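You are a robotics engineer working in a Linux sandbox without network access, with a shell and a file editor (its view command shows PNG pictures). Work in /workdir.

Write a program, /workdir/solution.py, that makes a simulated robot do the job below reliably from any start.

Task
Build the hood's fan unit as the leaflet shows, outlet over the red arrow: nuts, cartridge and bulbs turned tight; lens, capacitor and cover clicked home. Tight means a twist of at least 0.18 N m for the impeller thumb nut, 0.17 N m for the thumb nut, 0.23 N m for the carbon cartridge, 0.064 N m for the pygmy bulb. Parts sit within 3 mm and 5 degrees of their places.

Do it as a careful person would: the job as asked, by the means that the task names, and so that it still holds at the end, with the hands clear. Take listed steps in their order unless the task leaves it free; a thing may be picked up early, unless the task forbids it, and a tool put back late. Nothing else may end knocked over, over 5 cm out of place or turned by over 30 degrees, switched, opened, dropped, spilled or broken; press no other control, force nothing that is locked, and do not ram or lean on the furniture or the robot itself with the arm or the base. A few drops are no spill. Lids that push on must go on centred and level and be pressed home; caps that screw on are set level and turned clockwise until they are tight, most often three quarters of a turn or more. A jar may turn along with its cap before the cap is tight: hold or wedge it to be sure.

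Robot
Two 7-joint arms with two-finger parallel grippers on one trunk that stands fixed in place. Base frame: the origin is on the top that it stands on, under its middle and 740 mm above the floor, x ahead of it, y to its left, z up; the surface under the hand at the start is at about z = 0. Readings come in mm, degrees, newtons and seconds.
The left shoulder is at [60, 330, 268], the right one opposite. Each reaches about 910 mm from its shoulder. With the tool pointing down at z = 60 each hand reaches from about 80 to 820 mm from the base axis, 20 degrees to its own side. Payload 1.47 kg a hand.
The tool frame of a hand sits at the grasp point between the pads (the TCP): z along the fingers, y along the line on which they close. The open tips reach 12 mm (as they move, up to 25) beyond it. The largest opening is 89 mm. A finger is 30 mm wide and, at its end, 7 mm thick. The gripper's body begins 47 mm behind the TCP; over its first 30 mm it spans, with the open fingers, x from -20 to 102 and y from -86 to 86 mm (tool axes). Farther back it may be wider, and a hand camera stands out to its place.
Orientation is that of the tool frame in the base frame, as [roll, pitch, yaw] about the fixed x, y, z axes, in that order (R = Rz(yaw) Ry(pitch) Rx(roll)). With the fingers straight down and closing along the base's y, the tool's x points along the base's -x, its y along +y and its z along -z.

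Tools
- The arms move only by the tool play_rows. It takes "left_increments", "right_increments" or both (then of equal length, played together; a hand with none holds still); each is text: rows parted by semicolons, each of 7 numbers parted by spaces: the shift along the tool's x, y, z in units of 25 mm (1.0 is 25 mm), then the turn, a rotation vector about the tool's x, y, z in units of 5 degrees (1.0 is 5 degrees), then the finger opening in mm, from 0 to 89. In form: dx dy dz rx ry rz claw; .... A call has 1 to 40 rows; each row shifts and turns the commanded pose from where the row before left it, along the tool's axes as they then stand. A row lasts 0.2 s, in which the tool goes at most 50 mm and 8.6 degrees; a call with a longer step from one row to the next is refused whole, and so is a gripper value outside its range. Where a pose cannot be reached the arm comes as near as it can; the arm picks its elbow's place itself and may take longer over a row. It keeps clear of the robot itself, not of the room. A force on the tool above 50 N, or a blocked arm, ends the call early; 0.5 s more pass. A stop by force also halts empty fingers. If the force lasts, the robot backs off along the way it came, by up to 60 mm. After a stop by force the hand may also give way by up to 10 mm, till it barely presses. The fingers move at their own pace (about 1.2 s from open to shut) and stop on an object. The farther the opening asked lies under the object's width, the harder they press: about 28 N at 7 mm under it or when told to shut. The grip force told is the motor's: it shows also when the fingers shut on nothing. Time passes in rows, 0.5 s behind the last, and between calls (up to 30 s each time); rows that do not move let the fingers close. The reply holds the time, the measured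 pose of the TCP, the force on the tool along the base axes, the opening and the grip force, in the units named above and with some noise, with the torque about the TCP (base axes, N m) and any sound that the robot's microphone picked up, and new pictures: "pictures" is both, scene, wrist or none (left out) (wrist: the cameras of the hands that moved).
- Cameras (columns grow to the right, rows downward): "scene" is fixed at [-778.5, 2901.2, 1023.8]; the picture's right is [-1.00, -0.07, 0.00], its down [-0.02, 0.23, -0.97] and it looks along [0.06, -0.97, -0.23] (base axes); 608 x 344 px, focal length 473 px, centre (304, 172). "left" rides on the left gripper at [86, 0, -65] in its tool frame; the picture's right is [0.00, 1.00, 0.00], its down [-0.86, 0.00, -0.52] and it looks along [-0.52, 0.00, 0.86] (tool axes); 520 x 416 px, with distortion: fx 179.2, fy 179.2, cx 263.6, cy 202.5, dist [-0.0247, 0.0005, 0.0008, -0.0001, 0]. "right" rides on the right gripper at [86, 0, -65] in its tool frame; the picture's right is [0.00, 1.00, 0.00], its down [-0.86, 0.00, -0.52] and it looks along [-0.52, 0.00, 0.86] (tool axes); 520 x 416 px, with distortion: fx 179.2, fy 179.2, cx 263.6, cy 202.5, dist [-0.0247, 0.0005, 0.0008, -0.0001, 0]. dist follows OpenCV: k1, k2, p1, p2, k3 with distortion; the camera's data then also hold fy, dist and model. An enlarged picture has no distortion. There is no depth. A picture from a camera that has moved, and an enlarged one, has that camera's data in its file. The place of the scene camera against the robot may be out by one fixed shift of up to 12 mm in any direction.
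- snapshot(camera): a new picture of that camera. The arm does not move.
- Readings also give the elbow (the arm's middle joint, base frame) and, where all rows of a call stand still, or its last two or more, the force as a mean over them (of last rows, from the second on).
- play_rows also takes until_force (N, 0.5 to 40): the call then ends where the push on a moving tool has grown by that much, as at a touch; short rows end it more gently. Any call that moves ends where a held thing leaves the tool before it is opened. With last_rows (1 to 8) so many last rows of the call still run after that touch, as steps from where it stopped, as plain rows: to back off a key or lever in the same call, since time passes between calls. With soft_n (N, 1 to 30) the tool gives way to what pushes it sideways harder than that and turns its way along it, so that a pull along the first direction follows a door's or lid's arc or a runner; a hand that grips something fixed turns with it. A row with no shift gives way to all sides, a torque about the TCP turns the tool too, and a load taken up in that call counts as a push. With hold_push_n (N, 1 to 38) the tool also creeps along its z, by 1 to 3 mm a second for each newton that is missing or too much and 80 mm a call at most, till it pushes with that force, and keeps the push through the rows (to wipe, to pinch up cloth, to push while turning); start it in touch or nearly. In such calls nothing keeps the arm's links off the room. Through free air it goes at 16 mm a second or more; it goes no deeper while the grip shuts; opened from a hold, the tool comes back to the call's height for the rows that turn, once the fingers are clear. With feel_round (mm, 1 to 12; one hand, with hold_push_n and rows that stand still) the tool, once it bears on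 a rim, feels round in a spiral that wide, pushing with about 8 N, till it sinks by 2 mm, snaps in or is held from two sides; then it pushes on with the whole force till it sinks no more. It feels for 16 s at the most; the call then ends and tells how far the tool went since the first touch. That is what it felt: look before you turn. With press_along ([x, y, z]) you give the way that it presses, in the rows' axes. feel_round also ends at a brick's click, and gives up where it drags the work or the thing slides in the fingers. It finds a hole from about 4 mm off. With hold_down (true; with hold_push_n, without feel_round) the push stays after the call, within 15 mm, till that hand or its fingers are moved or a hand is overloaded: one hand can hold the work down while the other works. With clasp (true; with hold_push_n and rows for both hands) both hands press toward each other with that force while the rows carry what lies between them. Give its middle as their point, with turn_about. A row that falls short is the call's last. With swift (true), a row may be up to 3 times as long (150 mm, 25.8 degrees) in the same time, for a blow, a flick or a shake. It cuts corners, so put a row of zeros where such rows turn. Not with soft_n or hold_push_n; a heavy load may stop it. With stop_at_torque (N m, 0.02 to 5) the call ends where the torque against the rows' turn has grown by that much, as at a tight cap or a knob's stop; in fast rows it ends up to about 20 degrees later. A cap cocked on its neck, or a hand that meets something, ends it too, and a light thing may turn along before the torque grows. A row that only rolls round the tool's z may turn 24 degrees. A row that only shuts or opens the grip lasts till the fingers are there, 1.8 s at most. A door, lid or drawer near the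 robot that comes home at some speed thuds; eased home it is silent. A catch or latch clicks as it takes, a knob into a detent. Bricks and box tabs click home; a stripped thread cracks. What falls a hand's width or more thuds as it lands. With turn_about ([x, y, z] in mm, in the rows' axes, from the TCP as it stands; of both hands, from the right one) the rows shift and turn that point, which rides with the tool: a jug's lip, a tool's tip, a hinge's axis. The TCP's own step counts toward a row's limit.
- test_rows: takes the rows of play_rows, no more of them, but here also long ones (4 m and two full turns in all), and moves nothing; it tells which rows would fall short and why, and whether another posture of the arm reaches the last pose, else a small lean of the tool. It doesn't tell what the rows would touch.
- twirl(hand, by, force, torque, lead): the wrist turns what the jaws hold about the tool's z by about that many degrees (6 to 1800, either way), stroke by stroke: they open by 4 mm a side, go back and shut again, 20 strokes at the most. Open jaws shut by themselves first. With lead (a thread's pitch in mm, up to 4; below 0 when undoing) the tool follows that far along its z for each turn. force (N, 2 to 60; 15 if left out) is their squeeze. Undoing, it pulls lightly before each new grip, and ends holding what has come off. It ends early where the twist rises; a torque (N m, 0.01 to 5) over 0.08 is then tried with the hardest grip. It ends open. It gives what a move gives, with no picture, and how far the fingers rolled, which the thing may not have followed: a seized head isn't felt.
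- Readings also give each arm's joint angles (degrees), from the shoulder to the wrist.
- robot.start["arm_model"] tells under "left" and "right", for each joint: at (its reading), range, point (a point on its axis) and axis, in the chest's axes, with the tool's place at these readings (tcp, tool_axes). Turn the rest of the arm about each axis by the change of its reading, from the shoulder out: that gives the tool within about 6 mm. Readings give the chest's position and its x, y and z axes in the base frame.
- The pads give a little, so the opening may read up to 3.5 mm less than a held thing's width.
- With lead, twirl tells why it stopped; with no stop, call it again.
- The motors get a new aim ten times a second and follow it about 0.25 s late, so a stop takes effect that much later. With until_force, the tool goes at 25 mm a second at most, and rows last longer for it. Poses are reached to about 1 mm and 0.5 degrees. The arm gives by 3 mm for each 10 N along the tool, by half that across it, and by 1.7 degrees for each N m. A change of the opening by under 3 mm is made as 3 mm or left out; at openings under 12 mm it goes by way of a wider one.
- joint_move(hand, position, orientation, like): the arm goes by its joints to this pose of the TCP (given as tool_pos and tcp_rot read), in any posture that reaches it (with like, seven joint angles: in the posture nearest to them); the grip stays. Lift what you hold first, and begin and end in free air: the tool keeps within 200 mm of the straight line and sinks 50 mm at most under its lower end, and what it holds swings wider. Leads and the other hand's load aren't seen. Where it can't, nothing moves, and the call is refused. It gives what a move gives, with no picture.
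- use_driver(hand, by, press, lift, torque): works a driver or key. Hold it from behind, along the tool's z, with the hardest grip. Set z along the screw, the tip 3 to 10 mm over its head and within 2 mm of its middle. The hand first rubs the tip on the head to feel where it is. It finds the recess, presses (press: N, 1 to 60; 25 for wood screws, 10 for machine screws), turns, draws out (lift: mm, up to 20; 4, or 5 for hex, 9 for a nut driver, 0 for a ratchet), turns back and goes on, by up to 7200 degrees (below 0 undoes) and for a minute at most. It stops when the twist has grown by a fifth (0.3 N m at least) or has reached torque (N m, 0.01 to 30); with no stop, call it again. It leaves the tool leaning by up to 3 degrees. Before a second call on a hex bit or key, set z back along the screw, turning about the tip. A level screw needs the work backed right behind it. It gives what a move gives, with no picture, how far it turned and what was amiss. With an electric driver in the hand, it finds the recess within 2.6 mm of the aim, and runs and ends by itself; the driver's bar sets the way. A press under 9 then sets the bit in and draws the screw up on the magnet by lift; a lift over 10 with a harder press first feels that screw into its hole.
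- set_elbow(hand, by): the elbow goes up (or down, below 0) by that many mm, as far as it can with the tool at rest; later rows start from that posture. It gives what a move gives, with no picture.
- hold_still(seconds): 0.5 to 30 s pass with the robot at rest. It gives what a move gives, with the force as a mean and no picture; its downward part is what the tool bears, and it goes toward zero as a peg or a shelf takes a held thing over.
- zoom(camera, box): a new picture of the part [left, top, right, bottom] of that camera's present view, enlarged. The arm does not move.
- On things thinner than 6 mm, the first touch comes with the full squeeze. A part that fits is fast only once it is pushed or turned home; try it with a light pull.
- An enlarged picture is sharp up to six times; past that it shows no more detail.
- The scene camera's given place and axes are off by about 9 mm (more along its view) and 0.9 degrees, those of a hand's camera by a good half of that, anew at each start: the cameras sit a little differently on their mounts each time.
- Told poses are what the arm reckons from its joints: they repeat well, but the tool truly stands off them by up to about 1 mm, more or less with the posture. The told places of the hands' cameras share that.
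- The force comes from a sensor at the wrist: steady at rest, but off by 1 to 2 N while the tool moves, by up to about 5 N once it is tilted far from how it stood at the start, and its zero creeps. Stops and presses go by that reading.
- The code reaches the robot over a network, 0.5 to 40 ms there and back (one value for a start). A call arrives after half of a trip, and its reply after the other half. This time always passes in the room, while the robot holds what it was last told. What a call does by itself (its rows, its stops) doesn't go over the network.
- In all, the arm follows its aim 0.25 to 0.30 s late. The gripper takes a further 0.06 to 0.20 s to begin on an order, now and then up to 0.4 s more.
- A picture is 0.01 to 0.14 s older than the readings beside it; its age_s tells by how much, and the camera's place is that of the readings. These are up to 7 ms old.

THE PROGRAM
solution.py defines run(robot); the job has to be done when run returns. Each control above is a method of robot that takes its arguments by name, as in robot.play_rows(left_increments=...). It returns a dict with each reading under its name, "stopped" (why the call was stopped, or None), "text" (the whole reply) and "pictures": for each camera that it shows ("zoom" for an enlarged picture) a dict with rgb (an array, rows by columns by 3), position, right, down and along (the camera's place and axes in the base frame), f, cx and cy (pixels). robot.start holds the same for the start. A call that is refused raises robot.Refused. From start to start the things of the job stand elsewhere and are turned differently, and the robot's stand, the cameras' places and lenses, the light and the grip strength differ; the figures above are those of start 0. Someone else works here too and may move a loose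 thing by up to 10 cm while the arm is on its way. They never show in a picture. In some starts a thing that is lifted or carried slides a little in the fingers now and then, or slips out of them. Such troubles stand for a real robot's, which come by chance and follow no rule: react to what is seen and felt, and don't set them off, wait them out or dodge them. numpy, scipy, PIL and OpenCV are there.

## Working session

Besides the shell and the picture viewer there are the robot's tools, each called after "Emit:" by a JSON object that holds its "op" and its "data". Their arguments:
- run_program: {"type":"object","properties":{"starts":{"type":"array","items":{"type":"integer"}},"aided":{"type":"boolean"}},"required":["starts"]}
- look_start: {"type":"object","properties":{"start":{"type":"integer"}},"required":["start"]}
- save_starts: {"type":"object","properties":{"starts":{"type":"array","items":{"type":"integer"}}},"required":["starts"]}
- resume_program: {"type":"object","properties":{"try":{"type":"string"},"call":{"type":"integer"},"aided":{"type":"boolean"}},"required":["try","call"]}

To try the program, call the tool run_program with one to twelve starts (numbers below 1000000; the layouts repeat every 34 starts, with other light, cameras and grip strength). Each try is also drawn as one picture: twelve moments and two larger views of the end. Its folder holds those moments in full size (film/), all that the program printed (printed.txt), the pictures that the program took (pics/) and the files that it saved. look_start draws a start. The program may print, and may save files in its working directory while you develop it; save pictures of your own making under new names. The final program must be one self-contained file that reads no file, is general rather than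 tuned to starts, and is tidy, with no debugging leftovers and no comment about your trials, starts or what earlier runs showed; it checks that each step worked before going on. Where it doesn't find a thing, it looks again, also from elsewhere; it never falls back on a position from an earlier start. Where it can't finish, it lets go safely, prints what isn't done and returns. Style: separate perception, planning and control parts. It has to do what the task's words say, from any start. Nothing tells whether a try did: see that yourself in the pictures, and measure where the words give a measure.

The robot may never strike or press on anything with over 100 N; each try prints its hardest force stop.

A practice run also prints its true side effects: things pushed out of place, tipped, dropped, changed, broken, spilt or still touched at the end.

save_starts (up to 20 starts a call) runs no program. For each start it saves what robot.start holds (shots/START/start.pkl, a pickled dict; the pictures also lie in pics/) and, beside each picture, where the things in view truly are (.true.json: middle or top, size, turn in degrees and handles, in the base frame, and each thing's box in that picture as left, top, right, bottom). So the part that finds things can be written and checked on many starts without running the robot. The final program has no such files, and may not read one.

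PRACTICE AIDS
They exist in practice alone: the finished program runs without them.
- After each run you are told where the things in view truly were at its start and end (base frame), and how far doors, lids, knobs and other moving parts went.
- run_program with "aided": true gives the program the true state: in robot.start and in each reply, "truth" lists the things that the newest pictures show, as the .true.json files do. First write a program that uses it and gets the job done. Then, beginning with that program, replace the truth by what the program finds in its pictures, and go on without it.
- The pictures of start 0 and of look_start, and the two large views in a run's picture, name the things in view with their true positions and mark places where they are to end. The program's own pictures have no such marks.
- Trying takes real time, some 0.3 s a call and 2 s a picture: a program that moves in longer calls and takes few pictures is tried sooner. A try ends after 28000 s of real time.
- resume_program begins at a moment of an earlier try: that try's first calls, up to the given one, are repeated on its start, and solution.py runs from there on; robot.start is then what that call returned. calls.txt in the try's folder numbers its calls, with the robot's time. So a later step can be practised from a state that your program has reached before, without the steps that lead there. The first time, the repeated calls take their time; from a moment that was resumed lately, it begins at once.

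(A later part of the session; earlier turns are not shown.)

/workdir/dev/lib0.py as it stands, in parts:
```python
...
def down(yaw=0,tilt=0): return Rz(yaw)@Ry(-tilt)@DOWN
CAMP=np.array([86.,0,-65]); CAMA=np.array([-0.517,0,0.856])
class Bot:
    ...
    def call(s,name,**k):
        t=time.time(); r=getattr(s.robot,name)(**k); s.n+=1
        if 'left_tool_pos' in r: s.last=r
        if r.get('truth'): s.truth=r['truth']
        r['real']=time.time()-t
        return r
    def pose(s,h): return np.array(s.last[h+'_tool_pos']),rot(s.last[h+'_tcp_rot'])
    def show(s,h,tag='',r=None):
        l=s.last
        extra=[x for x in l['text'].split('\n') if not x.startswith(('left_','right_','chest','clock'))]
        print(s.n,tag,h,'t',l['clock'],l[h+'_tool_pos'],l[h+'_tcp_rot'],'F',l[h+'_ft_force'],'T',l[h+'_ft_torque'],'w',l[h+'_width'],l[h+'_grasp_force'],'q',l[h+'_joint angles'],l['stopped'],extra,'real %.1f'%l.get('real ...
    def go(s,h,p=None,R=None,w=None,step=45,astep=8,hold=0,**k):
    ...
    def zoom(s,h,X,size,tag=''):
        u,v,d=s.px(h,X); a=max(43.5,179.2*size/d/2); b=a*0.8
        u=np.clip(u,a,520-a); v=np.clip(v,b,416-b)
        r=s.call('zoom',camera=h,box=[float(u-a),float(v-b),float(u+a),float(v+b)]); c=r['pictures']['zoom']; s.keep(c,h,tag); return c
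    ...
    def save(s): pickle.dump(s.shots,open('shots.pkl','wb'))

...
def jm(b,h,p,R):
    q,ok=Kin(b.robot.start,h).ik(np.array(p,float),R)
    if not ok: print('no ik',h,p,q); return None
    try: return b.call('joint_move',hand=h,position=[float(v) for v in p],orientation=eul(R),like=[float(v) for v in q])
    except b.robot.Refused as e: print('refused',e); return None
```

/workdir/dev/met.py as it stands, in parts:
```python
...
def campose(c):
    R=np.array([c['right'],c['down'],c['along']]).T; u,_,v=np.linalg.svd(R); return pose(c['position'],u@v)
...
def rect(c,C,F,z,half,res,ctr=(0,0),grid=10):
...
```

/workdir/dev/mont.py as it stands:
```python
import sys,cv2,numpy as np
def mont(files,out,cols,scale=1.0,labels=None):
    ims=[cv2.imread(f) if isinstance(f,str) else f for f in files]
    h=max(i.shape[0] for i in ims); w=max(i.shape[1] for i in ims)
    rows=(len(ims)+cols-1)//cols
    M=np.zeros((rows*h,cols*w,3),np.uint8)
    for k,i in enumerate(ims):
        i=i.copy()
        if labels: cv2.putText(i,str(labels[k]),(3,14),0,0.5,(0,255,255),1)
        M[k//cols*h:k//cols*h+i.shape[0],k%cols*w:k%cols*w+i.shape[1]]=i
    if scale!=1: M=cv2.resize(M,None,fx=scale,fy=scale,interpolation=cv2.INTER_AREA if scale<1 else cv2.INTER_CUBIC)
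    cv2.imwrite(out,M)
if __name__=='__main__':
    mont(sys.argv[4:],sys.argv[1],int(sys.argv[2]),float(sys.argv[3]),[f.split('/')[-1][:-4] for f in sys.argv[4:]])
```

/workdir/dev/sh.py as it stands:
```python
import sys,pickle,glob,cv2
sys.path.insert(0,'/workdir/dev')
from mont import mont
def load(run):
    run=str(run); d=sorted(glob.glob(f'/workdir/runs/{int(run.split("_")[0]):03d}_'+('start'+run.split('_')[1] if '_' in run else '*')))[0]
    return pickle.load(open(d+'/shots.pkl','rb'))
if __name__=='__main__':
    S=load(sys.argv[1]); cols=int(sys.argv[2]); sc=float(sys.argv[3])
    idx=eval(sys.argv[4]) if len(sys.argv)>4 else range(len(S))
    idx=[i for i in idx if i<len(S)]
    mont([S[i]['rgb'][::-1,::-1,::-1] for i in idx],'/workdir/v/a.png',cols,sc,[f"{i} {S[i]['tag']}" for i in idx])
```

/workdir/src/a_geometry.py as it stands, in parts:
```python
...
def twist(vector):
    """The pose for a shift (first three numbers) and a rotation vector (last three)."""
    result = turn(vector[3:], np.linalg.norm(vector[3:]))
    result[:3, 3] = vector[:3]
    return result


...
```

View /workdir/v/a.png

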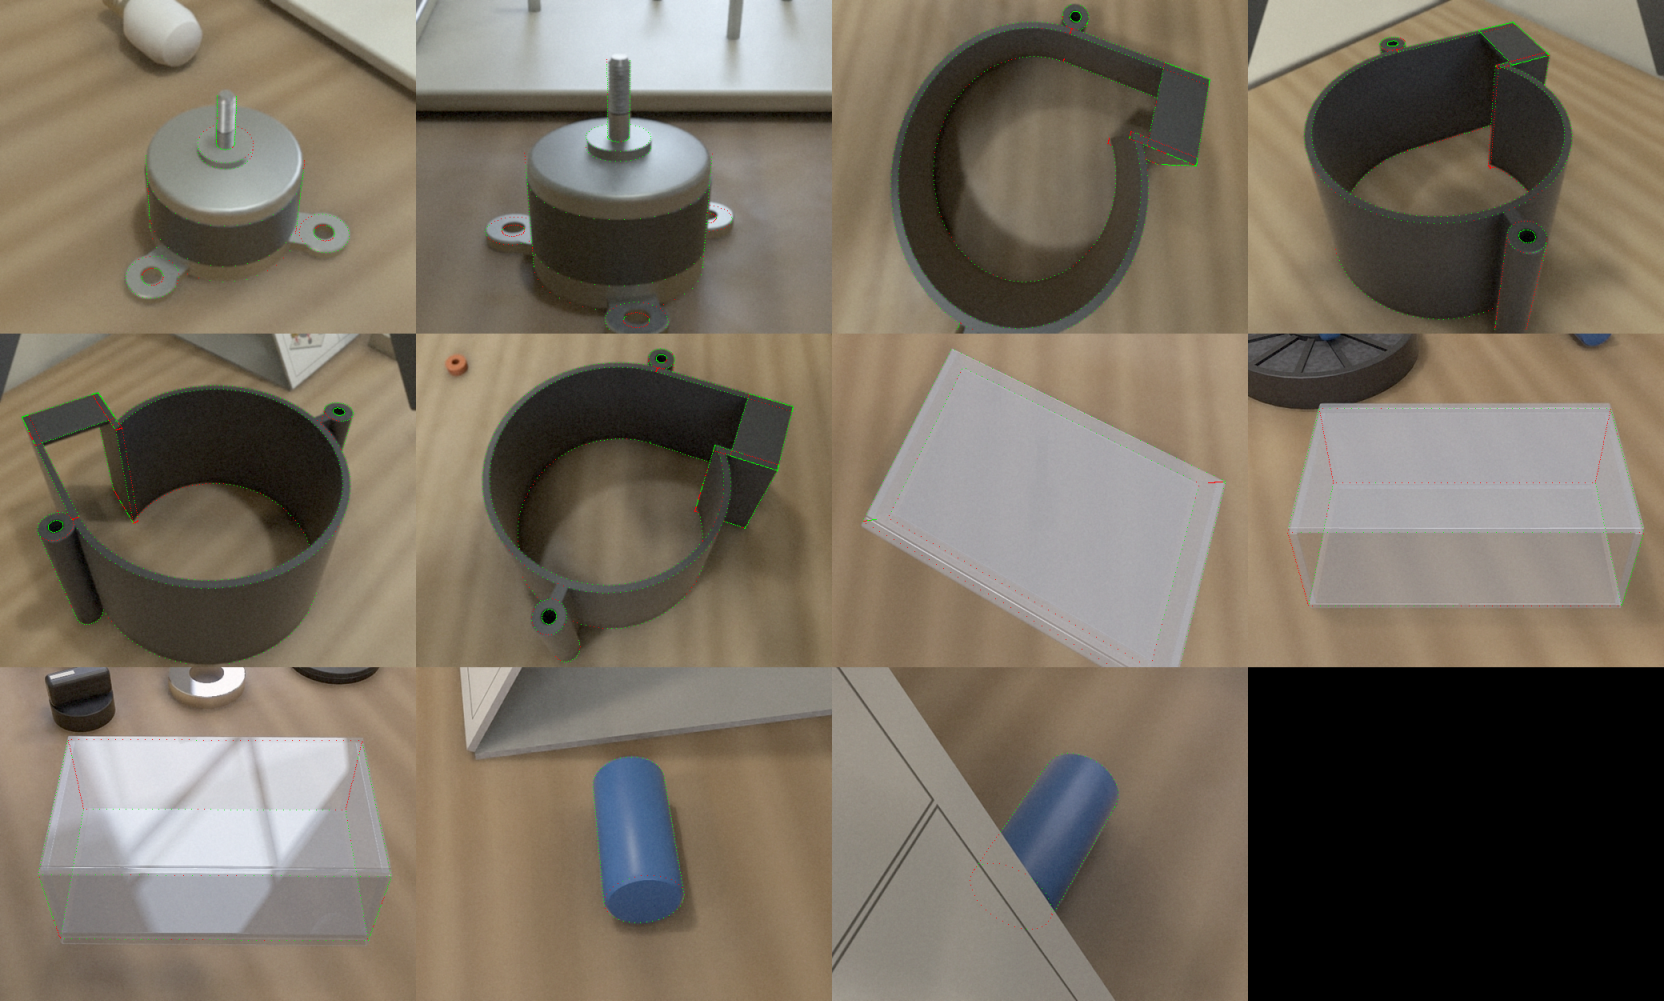

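View /workdir/v/b.png

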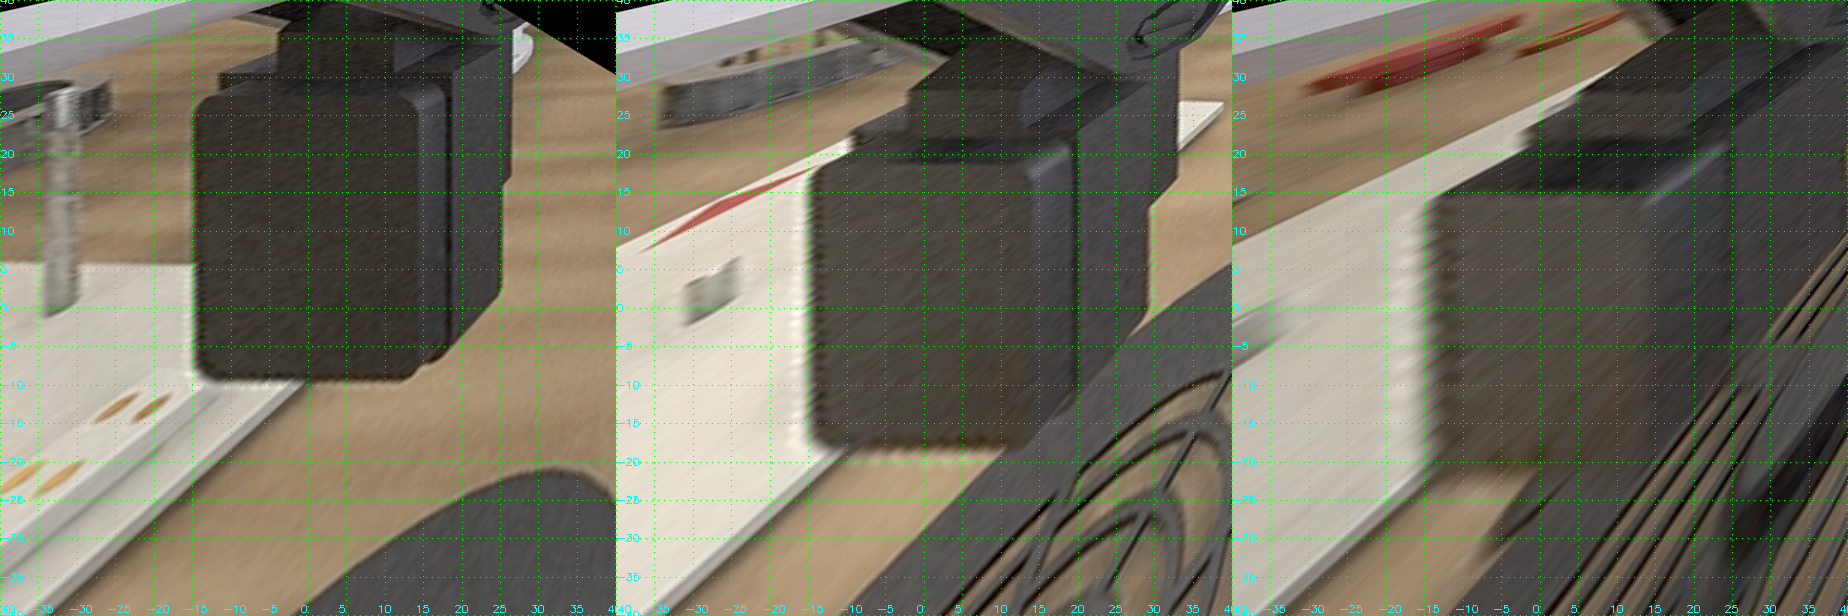

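```bash
cd /workdir; cat > solution.py <<'E'
import sys; sys.path.insert(0,'/workdir/dev')
from lib0 import *
def run(robot):
    b=Bot(robot); t0=time.time()
    jm(b,'right',[330,-120,300],down(-90)); 
    # left camera looks level along -y at the right hand
    R=down(-90,59); jm(b,'left',np.array([330,380,340])-R@CAMP,R); b.show('left')
    for yaw,w in ((-90,89),(-90,25),(180,25),(90,25)):
        jm(b,'right',[330,-120,300],down(yaw)); b.go('right',w=w); b.call('hold_still',seconds=.5); b.show('right')
        c=b.zoom('left',[330,-120,400],400,'hand'); c['other']=b.pose('right')
    jm(b,'left',[300,560,330],down(120))
    h='right'
    def raw(row,n=1,**k):
        r=b.call('play_rows',right_increments=';'.join([row]*n),**k); b.show(h,row); return r
    jm(b,h,[200,-80,60],down(90)); b.show(h)
    for i in range(10):
        r=raw('0.006 0.006 0.006 0 0 0 25',pictures='wrist'); print('   cam',r['pictures'][h]['position']-b.pose(h)[1]@CAMP)
    for i in range(8): raw('0 0 0 0.03 0 0.03 25')
    raw('0 0 0 -0.24 0 -0.24 25')
    raw('0 0 0.8 0 0 0 25'); raw('0 0 0.08 0 0 0 25',15,until_force=3); raw('0 0 0 0 0 0 25',3)
    raw('0 0 0.04 0 0 0 25');raw('0 0 0.04 0 0 0 25');raw('0 0 0.04 0 0 0 25');raw('0 0 0.04 0 0 0 25'); raw('0 0 -0.8 0 0 0 25')
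    raw('0 0 0 0 0 0 89');  raw('0 0 0.08 0 0 0 89',25,until_force=3); raw('0 0 0 0 0 0 89',3);raw('0 0 -0.8 0 0 0 89')
    b.save(); print('end',time.time(),time.time()-t0)
E
```

```text
(no output)
```

Emit:
{"op": "run_program", "data": {"starts": [0]}}

```text
start 0: the program ran to its end; ended at 54 s after 51 calls; force stops 0; side effects: none; picture: runs/008_start0/film.png
truly, at the start (base frame, mm): fan plate middle [321.0, 269.0, 60.0], turned 1.0 degrees; rubber grommet middle [245.0, 531.0, 5.0], turned 72.0 degrees; rubber grommet middle [222.0, 667.0, 5.0], turned -94.0 degrees; rubber grommet middle [376.0, 815.0, 5.0], turned -57.0 degrees; fan motor middle [322.0, 507.0, 30.0], turned 9.0 degrees; impeller middle [127.0, 575.0, 18.0], turned -86.0 degrees; fan housing middle [524.0, 665.0, 45.0], turned -110.0 degrees; fan guard middle [304.0, 10.0, 11.0], turned -90.0 degrees; impeller thumb nut middle [258.0, 585.0, 14.0], turned -91.0 degrees; thumb nut middle [272.0, -199.0, 9.0], turned 161.0 degrees; carbon cartridge middle [467.0, 43.0, 20.0], turned -88.0 degrees; pygmy bulb middle [538.0, 344.0, 33.0], turned -100.0 degrees; pygmy bulb middle [427.0, 454.0, 13.0], turned 0.0 degrees; lamp lens middle [483.0, -139.0, 25.0], turned -114.0 degrees; capacitor middle [629.0, 2.0, 12.0], turned 85.0 degrees; terminal cover middle [527.0, 212.0, 11.0], turned 155.0 degrees
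truly, at the end (base frame, mm): fan plate middle [321.0, 269.0, 60.0], turned 1.0 degrees; rubber grommet middle [245.0, 531.0, 5.0], turned 72.0 degrees; rubber grommet middle [222.0, 667.0, 5.0], turned -94.0 degrees; rubber grommet middle [376.0, 815.0, 5.0], turned -57.0 degrees; fan motor middle [322.0, 507.0, 30.0], turned 9.0 degrees; impeller middle [127.0, 575.0, 18.0], turned -86.0 degrees; fan housing middle [524.0, 665.0, 45.0], turned -110.0 degrees; fan guard middle [304.0, 10.0, 11.0], turned -90.0 degrees; impeller thumb nut middle [258.0, 585.0, 14.0], turned -91.0 degrees; thumb nut middle [272.0, -199.0, 9.0], turned 161.0 degrees; carbon cartridge middle [467.0, 43.0, 20.0], turned -88.0 degrees; pygmy bulb middle [427.0, 454.0, 13.0], turned 0.0 degrees; lamp lens middle [483.0, -139.0, 25.0], turned -114.0 degrees; capacitor middle [629.0, 2.0, 12.0], turned 85.0 degrees; terminal cover middle [527.0, 212.0, 11.0], turned 155.0 degrees; pan stand middle [434.0, -400.0, 25.0], turned -90.0 degrees
0.7, 20.6, 150.2] None ["right joints allow a turn about the tool's z of: [30.0, -360.0]"] real 0.7
44 0 0 0.04 0 0 0 25 right t 44.1 [199.3, -80.8, 25.4] [-180.0, 0.1, -89.9] F [-1.2, -1.8, 6.4] T [-0.11, 0.0, -0.01] w 25.5 0.0 q [59.2, -7.2, 1.8, 166.5, 0.8, 20.6, 150.1] None ["right joints allow a turn about the tool's z of: [30.0, -360.0]"] real 0.7
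45 0 0 0.04 0 0 0 25 right t 44.9 [199.4, -80.8, 25.3] [-180.0, 0.1, -89.9] F [-1.5, -3.0, 9.3] T [-0.11, 0.05, 0.02] w 25.5 0.7 q [59.2, -7.1, 1.8, 166.5, 0.8, 20.6, 150.1] None ["right joints allow a turn about the tool's z of: [30.0, -360.0]"] real 0.5
46 0 0 0.04 0 0 0 25 right t 45.6 [199.5, -80.8, 25.3] [179.9, 0.1, -89.9] F [-2.0, -4.2, 12.4] T [-0.14, 0.08, 0.01] w 26.0 1.3 q [59.2, -7.1, 1.7, 166.4, 0.9, 20.6, 149.9] None ["right joints allow a turn about the tool's z of: [30.0, -360.0]"] real 0.5
47 0 0 -0.8 0 0 0 25 right t 46.4 [198.9, -81.8, 41.1] [-180.0, 0.2, -89.9] F [-0.2, -0.2, 0.1] T [0.02, -0.02, 0.01] w 25.5 0.0 q [59.0, -11.5, 2.0, 166.6, 1.1, 24.7, 149.9] None ["right joints allow a turn about the tool's z of: [30.0, -360.0]"] real 0.5
48 0 0 0 0 0 0 89 right t 47.9 [198.9, -81.5, 41.2] [-180.0, 0.2, -89.9] F [-0.1, 0.0, 0.1] T [0.0, -0.02, 0.0] w 88.8 0.1 q [59.0, -11.5, 2.0, 166.5, 1.1, 24.7, 149.9] None ["right joints allow a turn about the tool's z of: [30.0, -360.0]"] real 1.1
49 0 0 0.08 0 0 0 89 right t 51.8 [199.2, -80.4, 12.6] [-180.0, 0.2, -89.9] F [-0.1, 0.4, 0.8] T [-0.02, 0.0, 0.01] w 88.8 0.2 q [58.4, -3.6, 2.6, 166.5, 0.7, 16.9, 150.2] stopped in row 17 (right hand): the force on the tool changed by as much as was asked; the commanded pose now lies on the row's line, as far along as the tool got ["right joints allow a turn about the tool's z of: [20.0, -330.0]", "stopped in row 17 (right hand): the force on the tool changed by as much as was asked; the commanded pose now lies on the row's line, as far along as the tool got"] real 3.1
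50 0 0 0 0 0 0 89 right t 52.9 [199.2, -80.4, 12.6] [-180.0, 0.2, -89.9] F [0.0, 0.5, 0.8] T [-0.02, 0.0, 0.01] w 88.8 0.3 q [58.4, -3.6, 2.6, 166.5, 0.8, 16.9, 150.2] None ["right joints allow a turn about the tool's z of: [20.0, -330.0]"] real 0.9
51 0 0 -0.8 0 0 0 89 right t 53.7 [198.7, -81.5, 32.8] [-179.9, 0.3, -89.9] F [-0.1, 0.0, 0.5] T [0.02, -0.02, 0.01] w 88.8 0.0 q [58.4, -9.3, 2.7, 166.7, 1.3, 22.3, 149.7] None ["right joints allow a turn about the tool's z of: [30.0, -360.0]"] real 0.8
end 1798176984.2183547 50.48766469955444
```

```bash
cd /workdir/dev; sed 's/ q \[[^]]*\]//' ../runs/008_start0/printed.txt | cut -c1-250; python3 - <<'E'
from met import *
import pickle
cal=pickle.load(open('cal0.pkl','rb'))
ims=[]
for c in load(8):
    p,R=c['other']; F=pose(p,np.array([[-1,0,0],[0,0,1],[0,1,0]]).T)
    ims.append(rect(c,campose(c)@twist(cal['left']),F,0,150,0.5,ctr=(0,110),grid=20))
mont(ims,'/workdir/v/a.png',2,1.2)
E
```

```text
2  left t 4.1 [330.3, 279.9, 380.4] [-179.7, 58.9, 90.1] F [-2.0, 1.4, 0.4] T [-0.07, -0.15, 0.26] w 88.8 0.1 None [] real 1.4
5  right t 6.6 [329.9, -120.0, 299.9] [179.8, 0.0, 90.2] F [0.1, 0.1, -0.1] T [-0.02, 0.0, 0.0] w 88.8 0.1 None [] real 1.0
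9  right t 10.1 [329.9, -120.0, 299.8] [179.8, 0.0, 90.2] F [0.1, 0.2, -0.1] T [-0.03, 0.0, 0.0] w 25.5 0.0 None [] real 0.6
13  right t 14.4 [329.8, -119.9, 299.5] [-180.0, 0.0, 0.1] F [0.1, 0.3, 0.2] T [-0.04, 0.01, 0.0] w 25.5 0.2 None [] real 0.6
17  right t 18.7 [330.2, -120.2, 300.0] [-180.0, 0.1, -89.9] F [0.0, 0.1, -0.3] T [-0.01, 0.0, 0.0] w 25.5 0.1 None [] real 0.9
20  right t 24.2 [199.7, -80.1, 59.9] [-179.9, 0.1, -89.9] F [-0.2, 0.1, -0.2] T [0.0, -0.04, 0.0] w 25.5 0.1 None [] real 1.3
21 0.006 0.006 0.006 0 0 0 25 right t 25.0 [199.7, -80.4, 59.6] [-180.0, 0.2, -89.9] F [0.0, -0.1, 0.3] T [0.0, 0.0, 0.0] w 25.5 0.1 None ["right joints allow a turn about the tool's z of: [30.0, -360.0]"] real 1.3
   cam [199.65 -80.87  59.9 ]
22 0.006 0.006 0.006 0 0 0 25 right t 25.8 [199.7, -80.4, 59.7] [-180.0, 0.2, -89.9] F [-0.1, 0.0, 0.2] T [0.0, -0.01, 0.0] w 25.5 0.1 None ["right joints allow a turn about the tool's z of: [30.0, -360.0]"] real 0.9
   cam [199.65 -80.87  59.9 ]
23 0.006 0.006 0.006 0 0 0 25 right t 26.5 [199.7, -80.4, 59.7] [-180.0, 0.2, -89.9] F [0.0, -0.1, 0.1] T [0.01, 0.0, 0.0] w 25.5 0.0 None ["right joints allow a turn about the tool's z of: [30.0, -360.0]"] real 1.0
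   cam [199.65 -80.87  59.9 ]
24 0.006 0.006 0.006 0 0 0 25 right t 27.2 [199.7, -80.4, 59.7] [-180.0, 0.2, -89.9] F [0.0, 0.0, 0.3] T [0.0, 0.0, 0.0] w 25.5 0.0 None ["right joints allow a turn about the tool's z of: [30.0, -360.0]"] real 1.2
   cam [199.65 -80.87  59.9 ]
25 0.006 0.006 0.006 0 0 0 25 right t 28.0 [199.7, -80.4, 59.7] [-180.0, 0.2, -89.9] F [0.0, 0.0, 0.2] T [-0.01, 0.0, 0.0] w 25.5 0.2 None ["right joints allow a turn about the tool's z of: [30.0, -360.0]"] real 1.1
   cam [199.65 -80.87  59.9 ]
26 0.006 0.006 0.006 0 0 0 25 right t 28.8 [199.7, -80.4, 59.7] [-180.0, 0.2, -89.9] F [-0.1, 0.0, 0.2] T [-0.01, -0.01, 0.0] w 25.5 0.0 None ["right joints allow a turn about the tool's z of: [30.0, -360.0]"] real 1.1
   cam [199.65 -80.87  59.9 ]
27 0.006 0.006 0.006 0 0 0 25 right t 29.5 [198.7, -80.2, 59.7] [-180.0, 0.1, -89.9] F [0.0, -0.1, 0.1] T [0.0, 0.0, 0.0] w 25.5 0.2 None ["right joints allow a turn about the tool's z of: [30.0, -360.0]"] real 1.0
   cam [198.85 -81.09  59.45]
28 0.006 0.006 0.006 0 0 0 25 right t 30.3 [198.7, -80.2, 59.7] [-180.0, 0.2, -89.9] F [-0.1, 0.0, 0.1] T [0.0, -0.01, 0.0] w 25.5 0.1 None ["right joints allow a turn about the tool's z of: [30.0, -360.0]"] real 1.2
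   cam [198.95 -80.97  59.7 ]
29 0.006 0.006 0.006 0 0 0 25 right t 31.0 [198.9, -81.4, 58.5] [-180.0, 0.1, -89.9] F [0.0, -0.1, 0.2] T [0.02, 0.01, 0.01] w 25.5 0.1 None ["right joints allow a turn about the tool's z of: [30.0, -360.0]"] real 1.2
   cam [198.75 -82.09  58.55]
30 0.006 0.006 0.006 0 0 0 25 right t 31.8 [198.9, -81.2, 58.6] [-180.0, 0.2, -89.9] F [0.1, -0.1, 0.1] T [0.01, 0.02, 0.01] w 25.5 0.1 None ["right joints allow a turn about the tool's z of: [30.0, -360.0]"] real 1.0
   cam [198.85 -81.87  58.8 ]
31 0 0 0 0.03 0 0.03 25 right t 32.5 [198.9, -81.2, 58.6] [-180.0, 0.2, -89.9] F [0.0, -0.2, 0.1] T [0.03, 0.01, 0.01] w 25.5 0.0 None ["right joints allow a turn about the tool's z of: [30.0, -360.0]"] real 0.7
32 0 0 0 0.03 0 0.03 25 right t 33.3 [198.9, -81.2, 58.6] [180.0, 0.2, -90.4] F [0.1, 0.1, 0.0] T [-0.02, 0.01, 0.01] w 25.5 0.1 None ["right joints allow a turn about the tool's z of: [30.0, -360.0]"] real 0.7
33 0 0 0 0.03 0 0.03 25 right t 34.0 [198.7, -81.3, 58.4] [-179.5, 0.2, -90.4] F [0.3, 0.1, 0.0] T [-0.01, 0.04, 0.01] w 25.5 0.0 None ["right joints allow a turn about the tool's z of: [30.0, -360.0]"] real 0.5
34 0 0 0 0.03 0 0.03 25 right t 34.8 [198.8, -81.2, 58.5] [-179.5, 0.2, -90.4] F [0.2, 0.1, 0.0] T [-0.01, 0.03, 0.01] w 25.5 0.1 None ["right joints allow a turn about the tool's z of: [70.0, -360.0]"] real 0.5
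35 0 0 0 0.03 0 0.03 25 right t 35.5 [198.8, -81.2, 58.5] [-179.5, 0.2, -90.9] F [0.2, 0.1, -0.2] T [-0.02, 0.03, 0.0] w 25.5 0.0 None ["right joints allow a turn about the tool's z of: [70.0, -360.0]"] real 0.9
36 0 0 0 0.03 0 0.03 25 right t 36.2 [198.7, -81.3, 58.4] [-179.0, 0.2, -90.9] F [0.4, 0.2, 0.0] T [-0.04, 0.05, 0.0] w 25.5 0.0 None ["right joints allow a turn about the tool's z of: [70.0, -360.0]"] real 0.7
37 0 0 0 0.03 0 0.03 25 right t 37.0 [198.7, -81.2, 58.5] [-179.0, 0.2, -90.9] F [0.4, 0.3, 0.1] T [-0.05, 0.05, 0.0] w 25.5 0.1 None ["right joints allow a turn about the tool's z of: [70.0, -360.0]"] real 0.6
38 0 0 0 0.03 0 0.03 25 right t 37.7 [198.7, -81.2, 58.5] [-179.0, 0.2, -90.9] F [0.3, 0.2, 0.2] T [-0.03, 0.04, 0.0] w 25.5 0.0 None ["right joints allow a turn about the tool's z of: [60.0, -360.0]"] real 0.7
39 0 0 0 -0.24 0 -0.24 25 right t 38.5 [198.9, -81.0, 58.6] [-180.0, 0.2, -89.9] F [0.5, 0.0, 0.1] T [0.01, 0.08, 0.0] w 25.5 0.1 None ["right joints allow a turn about the tool's z of: [30.0, -360.0]"] real 0.7
40 0 0 0.8 0 0 0 25 right t 39.2 [198.7, -81.4, 38.8] [179.9, 0.1, -89.9] F [0.1, 0.1, 0.3] T [-0.01, 0.01, 0.01] w 25.5 0.0 None ["right joints allow a turn about the tool's z of: [30.0, -360.0]"] real 0.7
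41 0 0 0.08 0 0 0 25 right t 41.5 [199.2, -81.0, 25.4] [-180.0, 0.1, -89.9] F [-0.2, 0.0, 0.9] T [-0.05, -0.01, 0.01] w 25.2 0.2 stopped in row 9 (right hand): the force on the tool changed by as much as was asked; the commanded pose now lies on the 
42 0 0 0 0 0 0 25 right t 42.6 [199.2, -80.9, 25.4] [-180.0, 0.1, -89.9] F [0.0, 0.0, 0.6] T [-0.05, 0.01, 0.01] w 25.2 0.0 None ["right joints allow a turn about the tool's z of: [30.0, -360.0]"] real 1.0
43 0 0 0.04 0 0 0 25 right t 43.4 [199.2, -80.8, 25.4] [-180.0, 0.1, -89.9] F [-0.6, -0.5, 3.3] T [-0.09, 0.0, -0.01] w 25.2 0.0 None ["right joints allow a turn about the tool's z of: [30.0, -360.0]"] real 0.7
44 0 0 0.04 0 0 0 25 right t 44.1 [199.3, -80.8, 25.4] [-180.0, 0.1, -89.9] F [-1.2, -1.8, 6.4] T [-0.11, 0.0, -0.01] w 25.5 0.0 None ["right joints allow a turn about the tool's z of: [30.0, -360.0]"] real 0.7
45 0 0 0.04 0 0 0 25 right t 44.9 [199.4, -80.8, 25.3] [-180.0, 0.1, -89.9] F [-1.5, -3.0, 9.3] T [-0.11, 0.05, 0.02] w 25.5 0.7 None ["right joints allow a turn about the tool's z of: [30.0, -360.0]"] real 0.5
46 0 0 0.04 0 0 0 25 right t 45.6 [199.5, -80.8, 25.3] [179.9, 0.1, -89.9] F [-2.0, -4.2, 12.4] T [-0.14, 0.08, 0.01] w 26.0 1.3 None ["right joints allow a turn about the tool's z of: [30.0, -360.0]"] real 0.5
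47 0 0 -0.8 0 0 0 25 right t 46.4 [198.9, -81.8, 41.1] [-180.0, 0.2, -89.9] F [-0.2, -0.2, 0.1] T [0.02, -0.02, 0.01] w 25.5 0.0 None ["right joints allow a turn about the tool's z of: [30.0, -360.0]"] real 0.5
48 0 0 0 0 0 0 89 right t 47.9 [198.9, -81.5, 41.2] [-180.0, 0.2, -89.9] F [-0.1, 0.0, 0.1] T [0.0, -0.02, 0.0] w 88.8 0.1 None ["right joints allow a turn about the tool's z of: [30.0, -360.0]"] real 1.1
49 0 0 0.08 0 0 0 89 right t 51.8 [199.2, -80.4, 12.6] [-180.0, 0.2, -89.9] F [-0.1, 0.4, 0.8] T [-0.02, 0.0, 0.01] w 88.8 0.2 stopped in row 17 (right hand): the force on the tool changed by as much as was asked; the commanded pose now lies on the r
50 0 0 0 0 0 0 89 right t 52.9 [199.2, -80.4, 12.6] [-180.0, 0.2, -89.9] F [0.0, 0.5, 0.8] T [-0.02, 0.0, 0.01] w 88.8 0.3 None ["right joints allow a turn about the tool's z of: [20.0, -330.0]"] real 0.9
51 0 0 -0.8 0 0 0 89 right t 53.7 [198.7, -81.5, 32.8] [-179.9, 0.3, -89.9] F [-0.1, 0.0, 0.5] T [0.02, -0.02, 0.01] w 88.8 0.0 None ["right joints allow a turn about the tool's z of: [30.0, -360.0]"] real 0.8
end 1798176984.2183547 50.48766469955444
```

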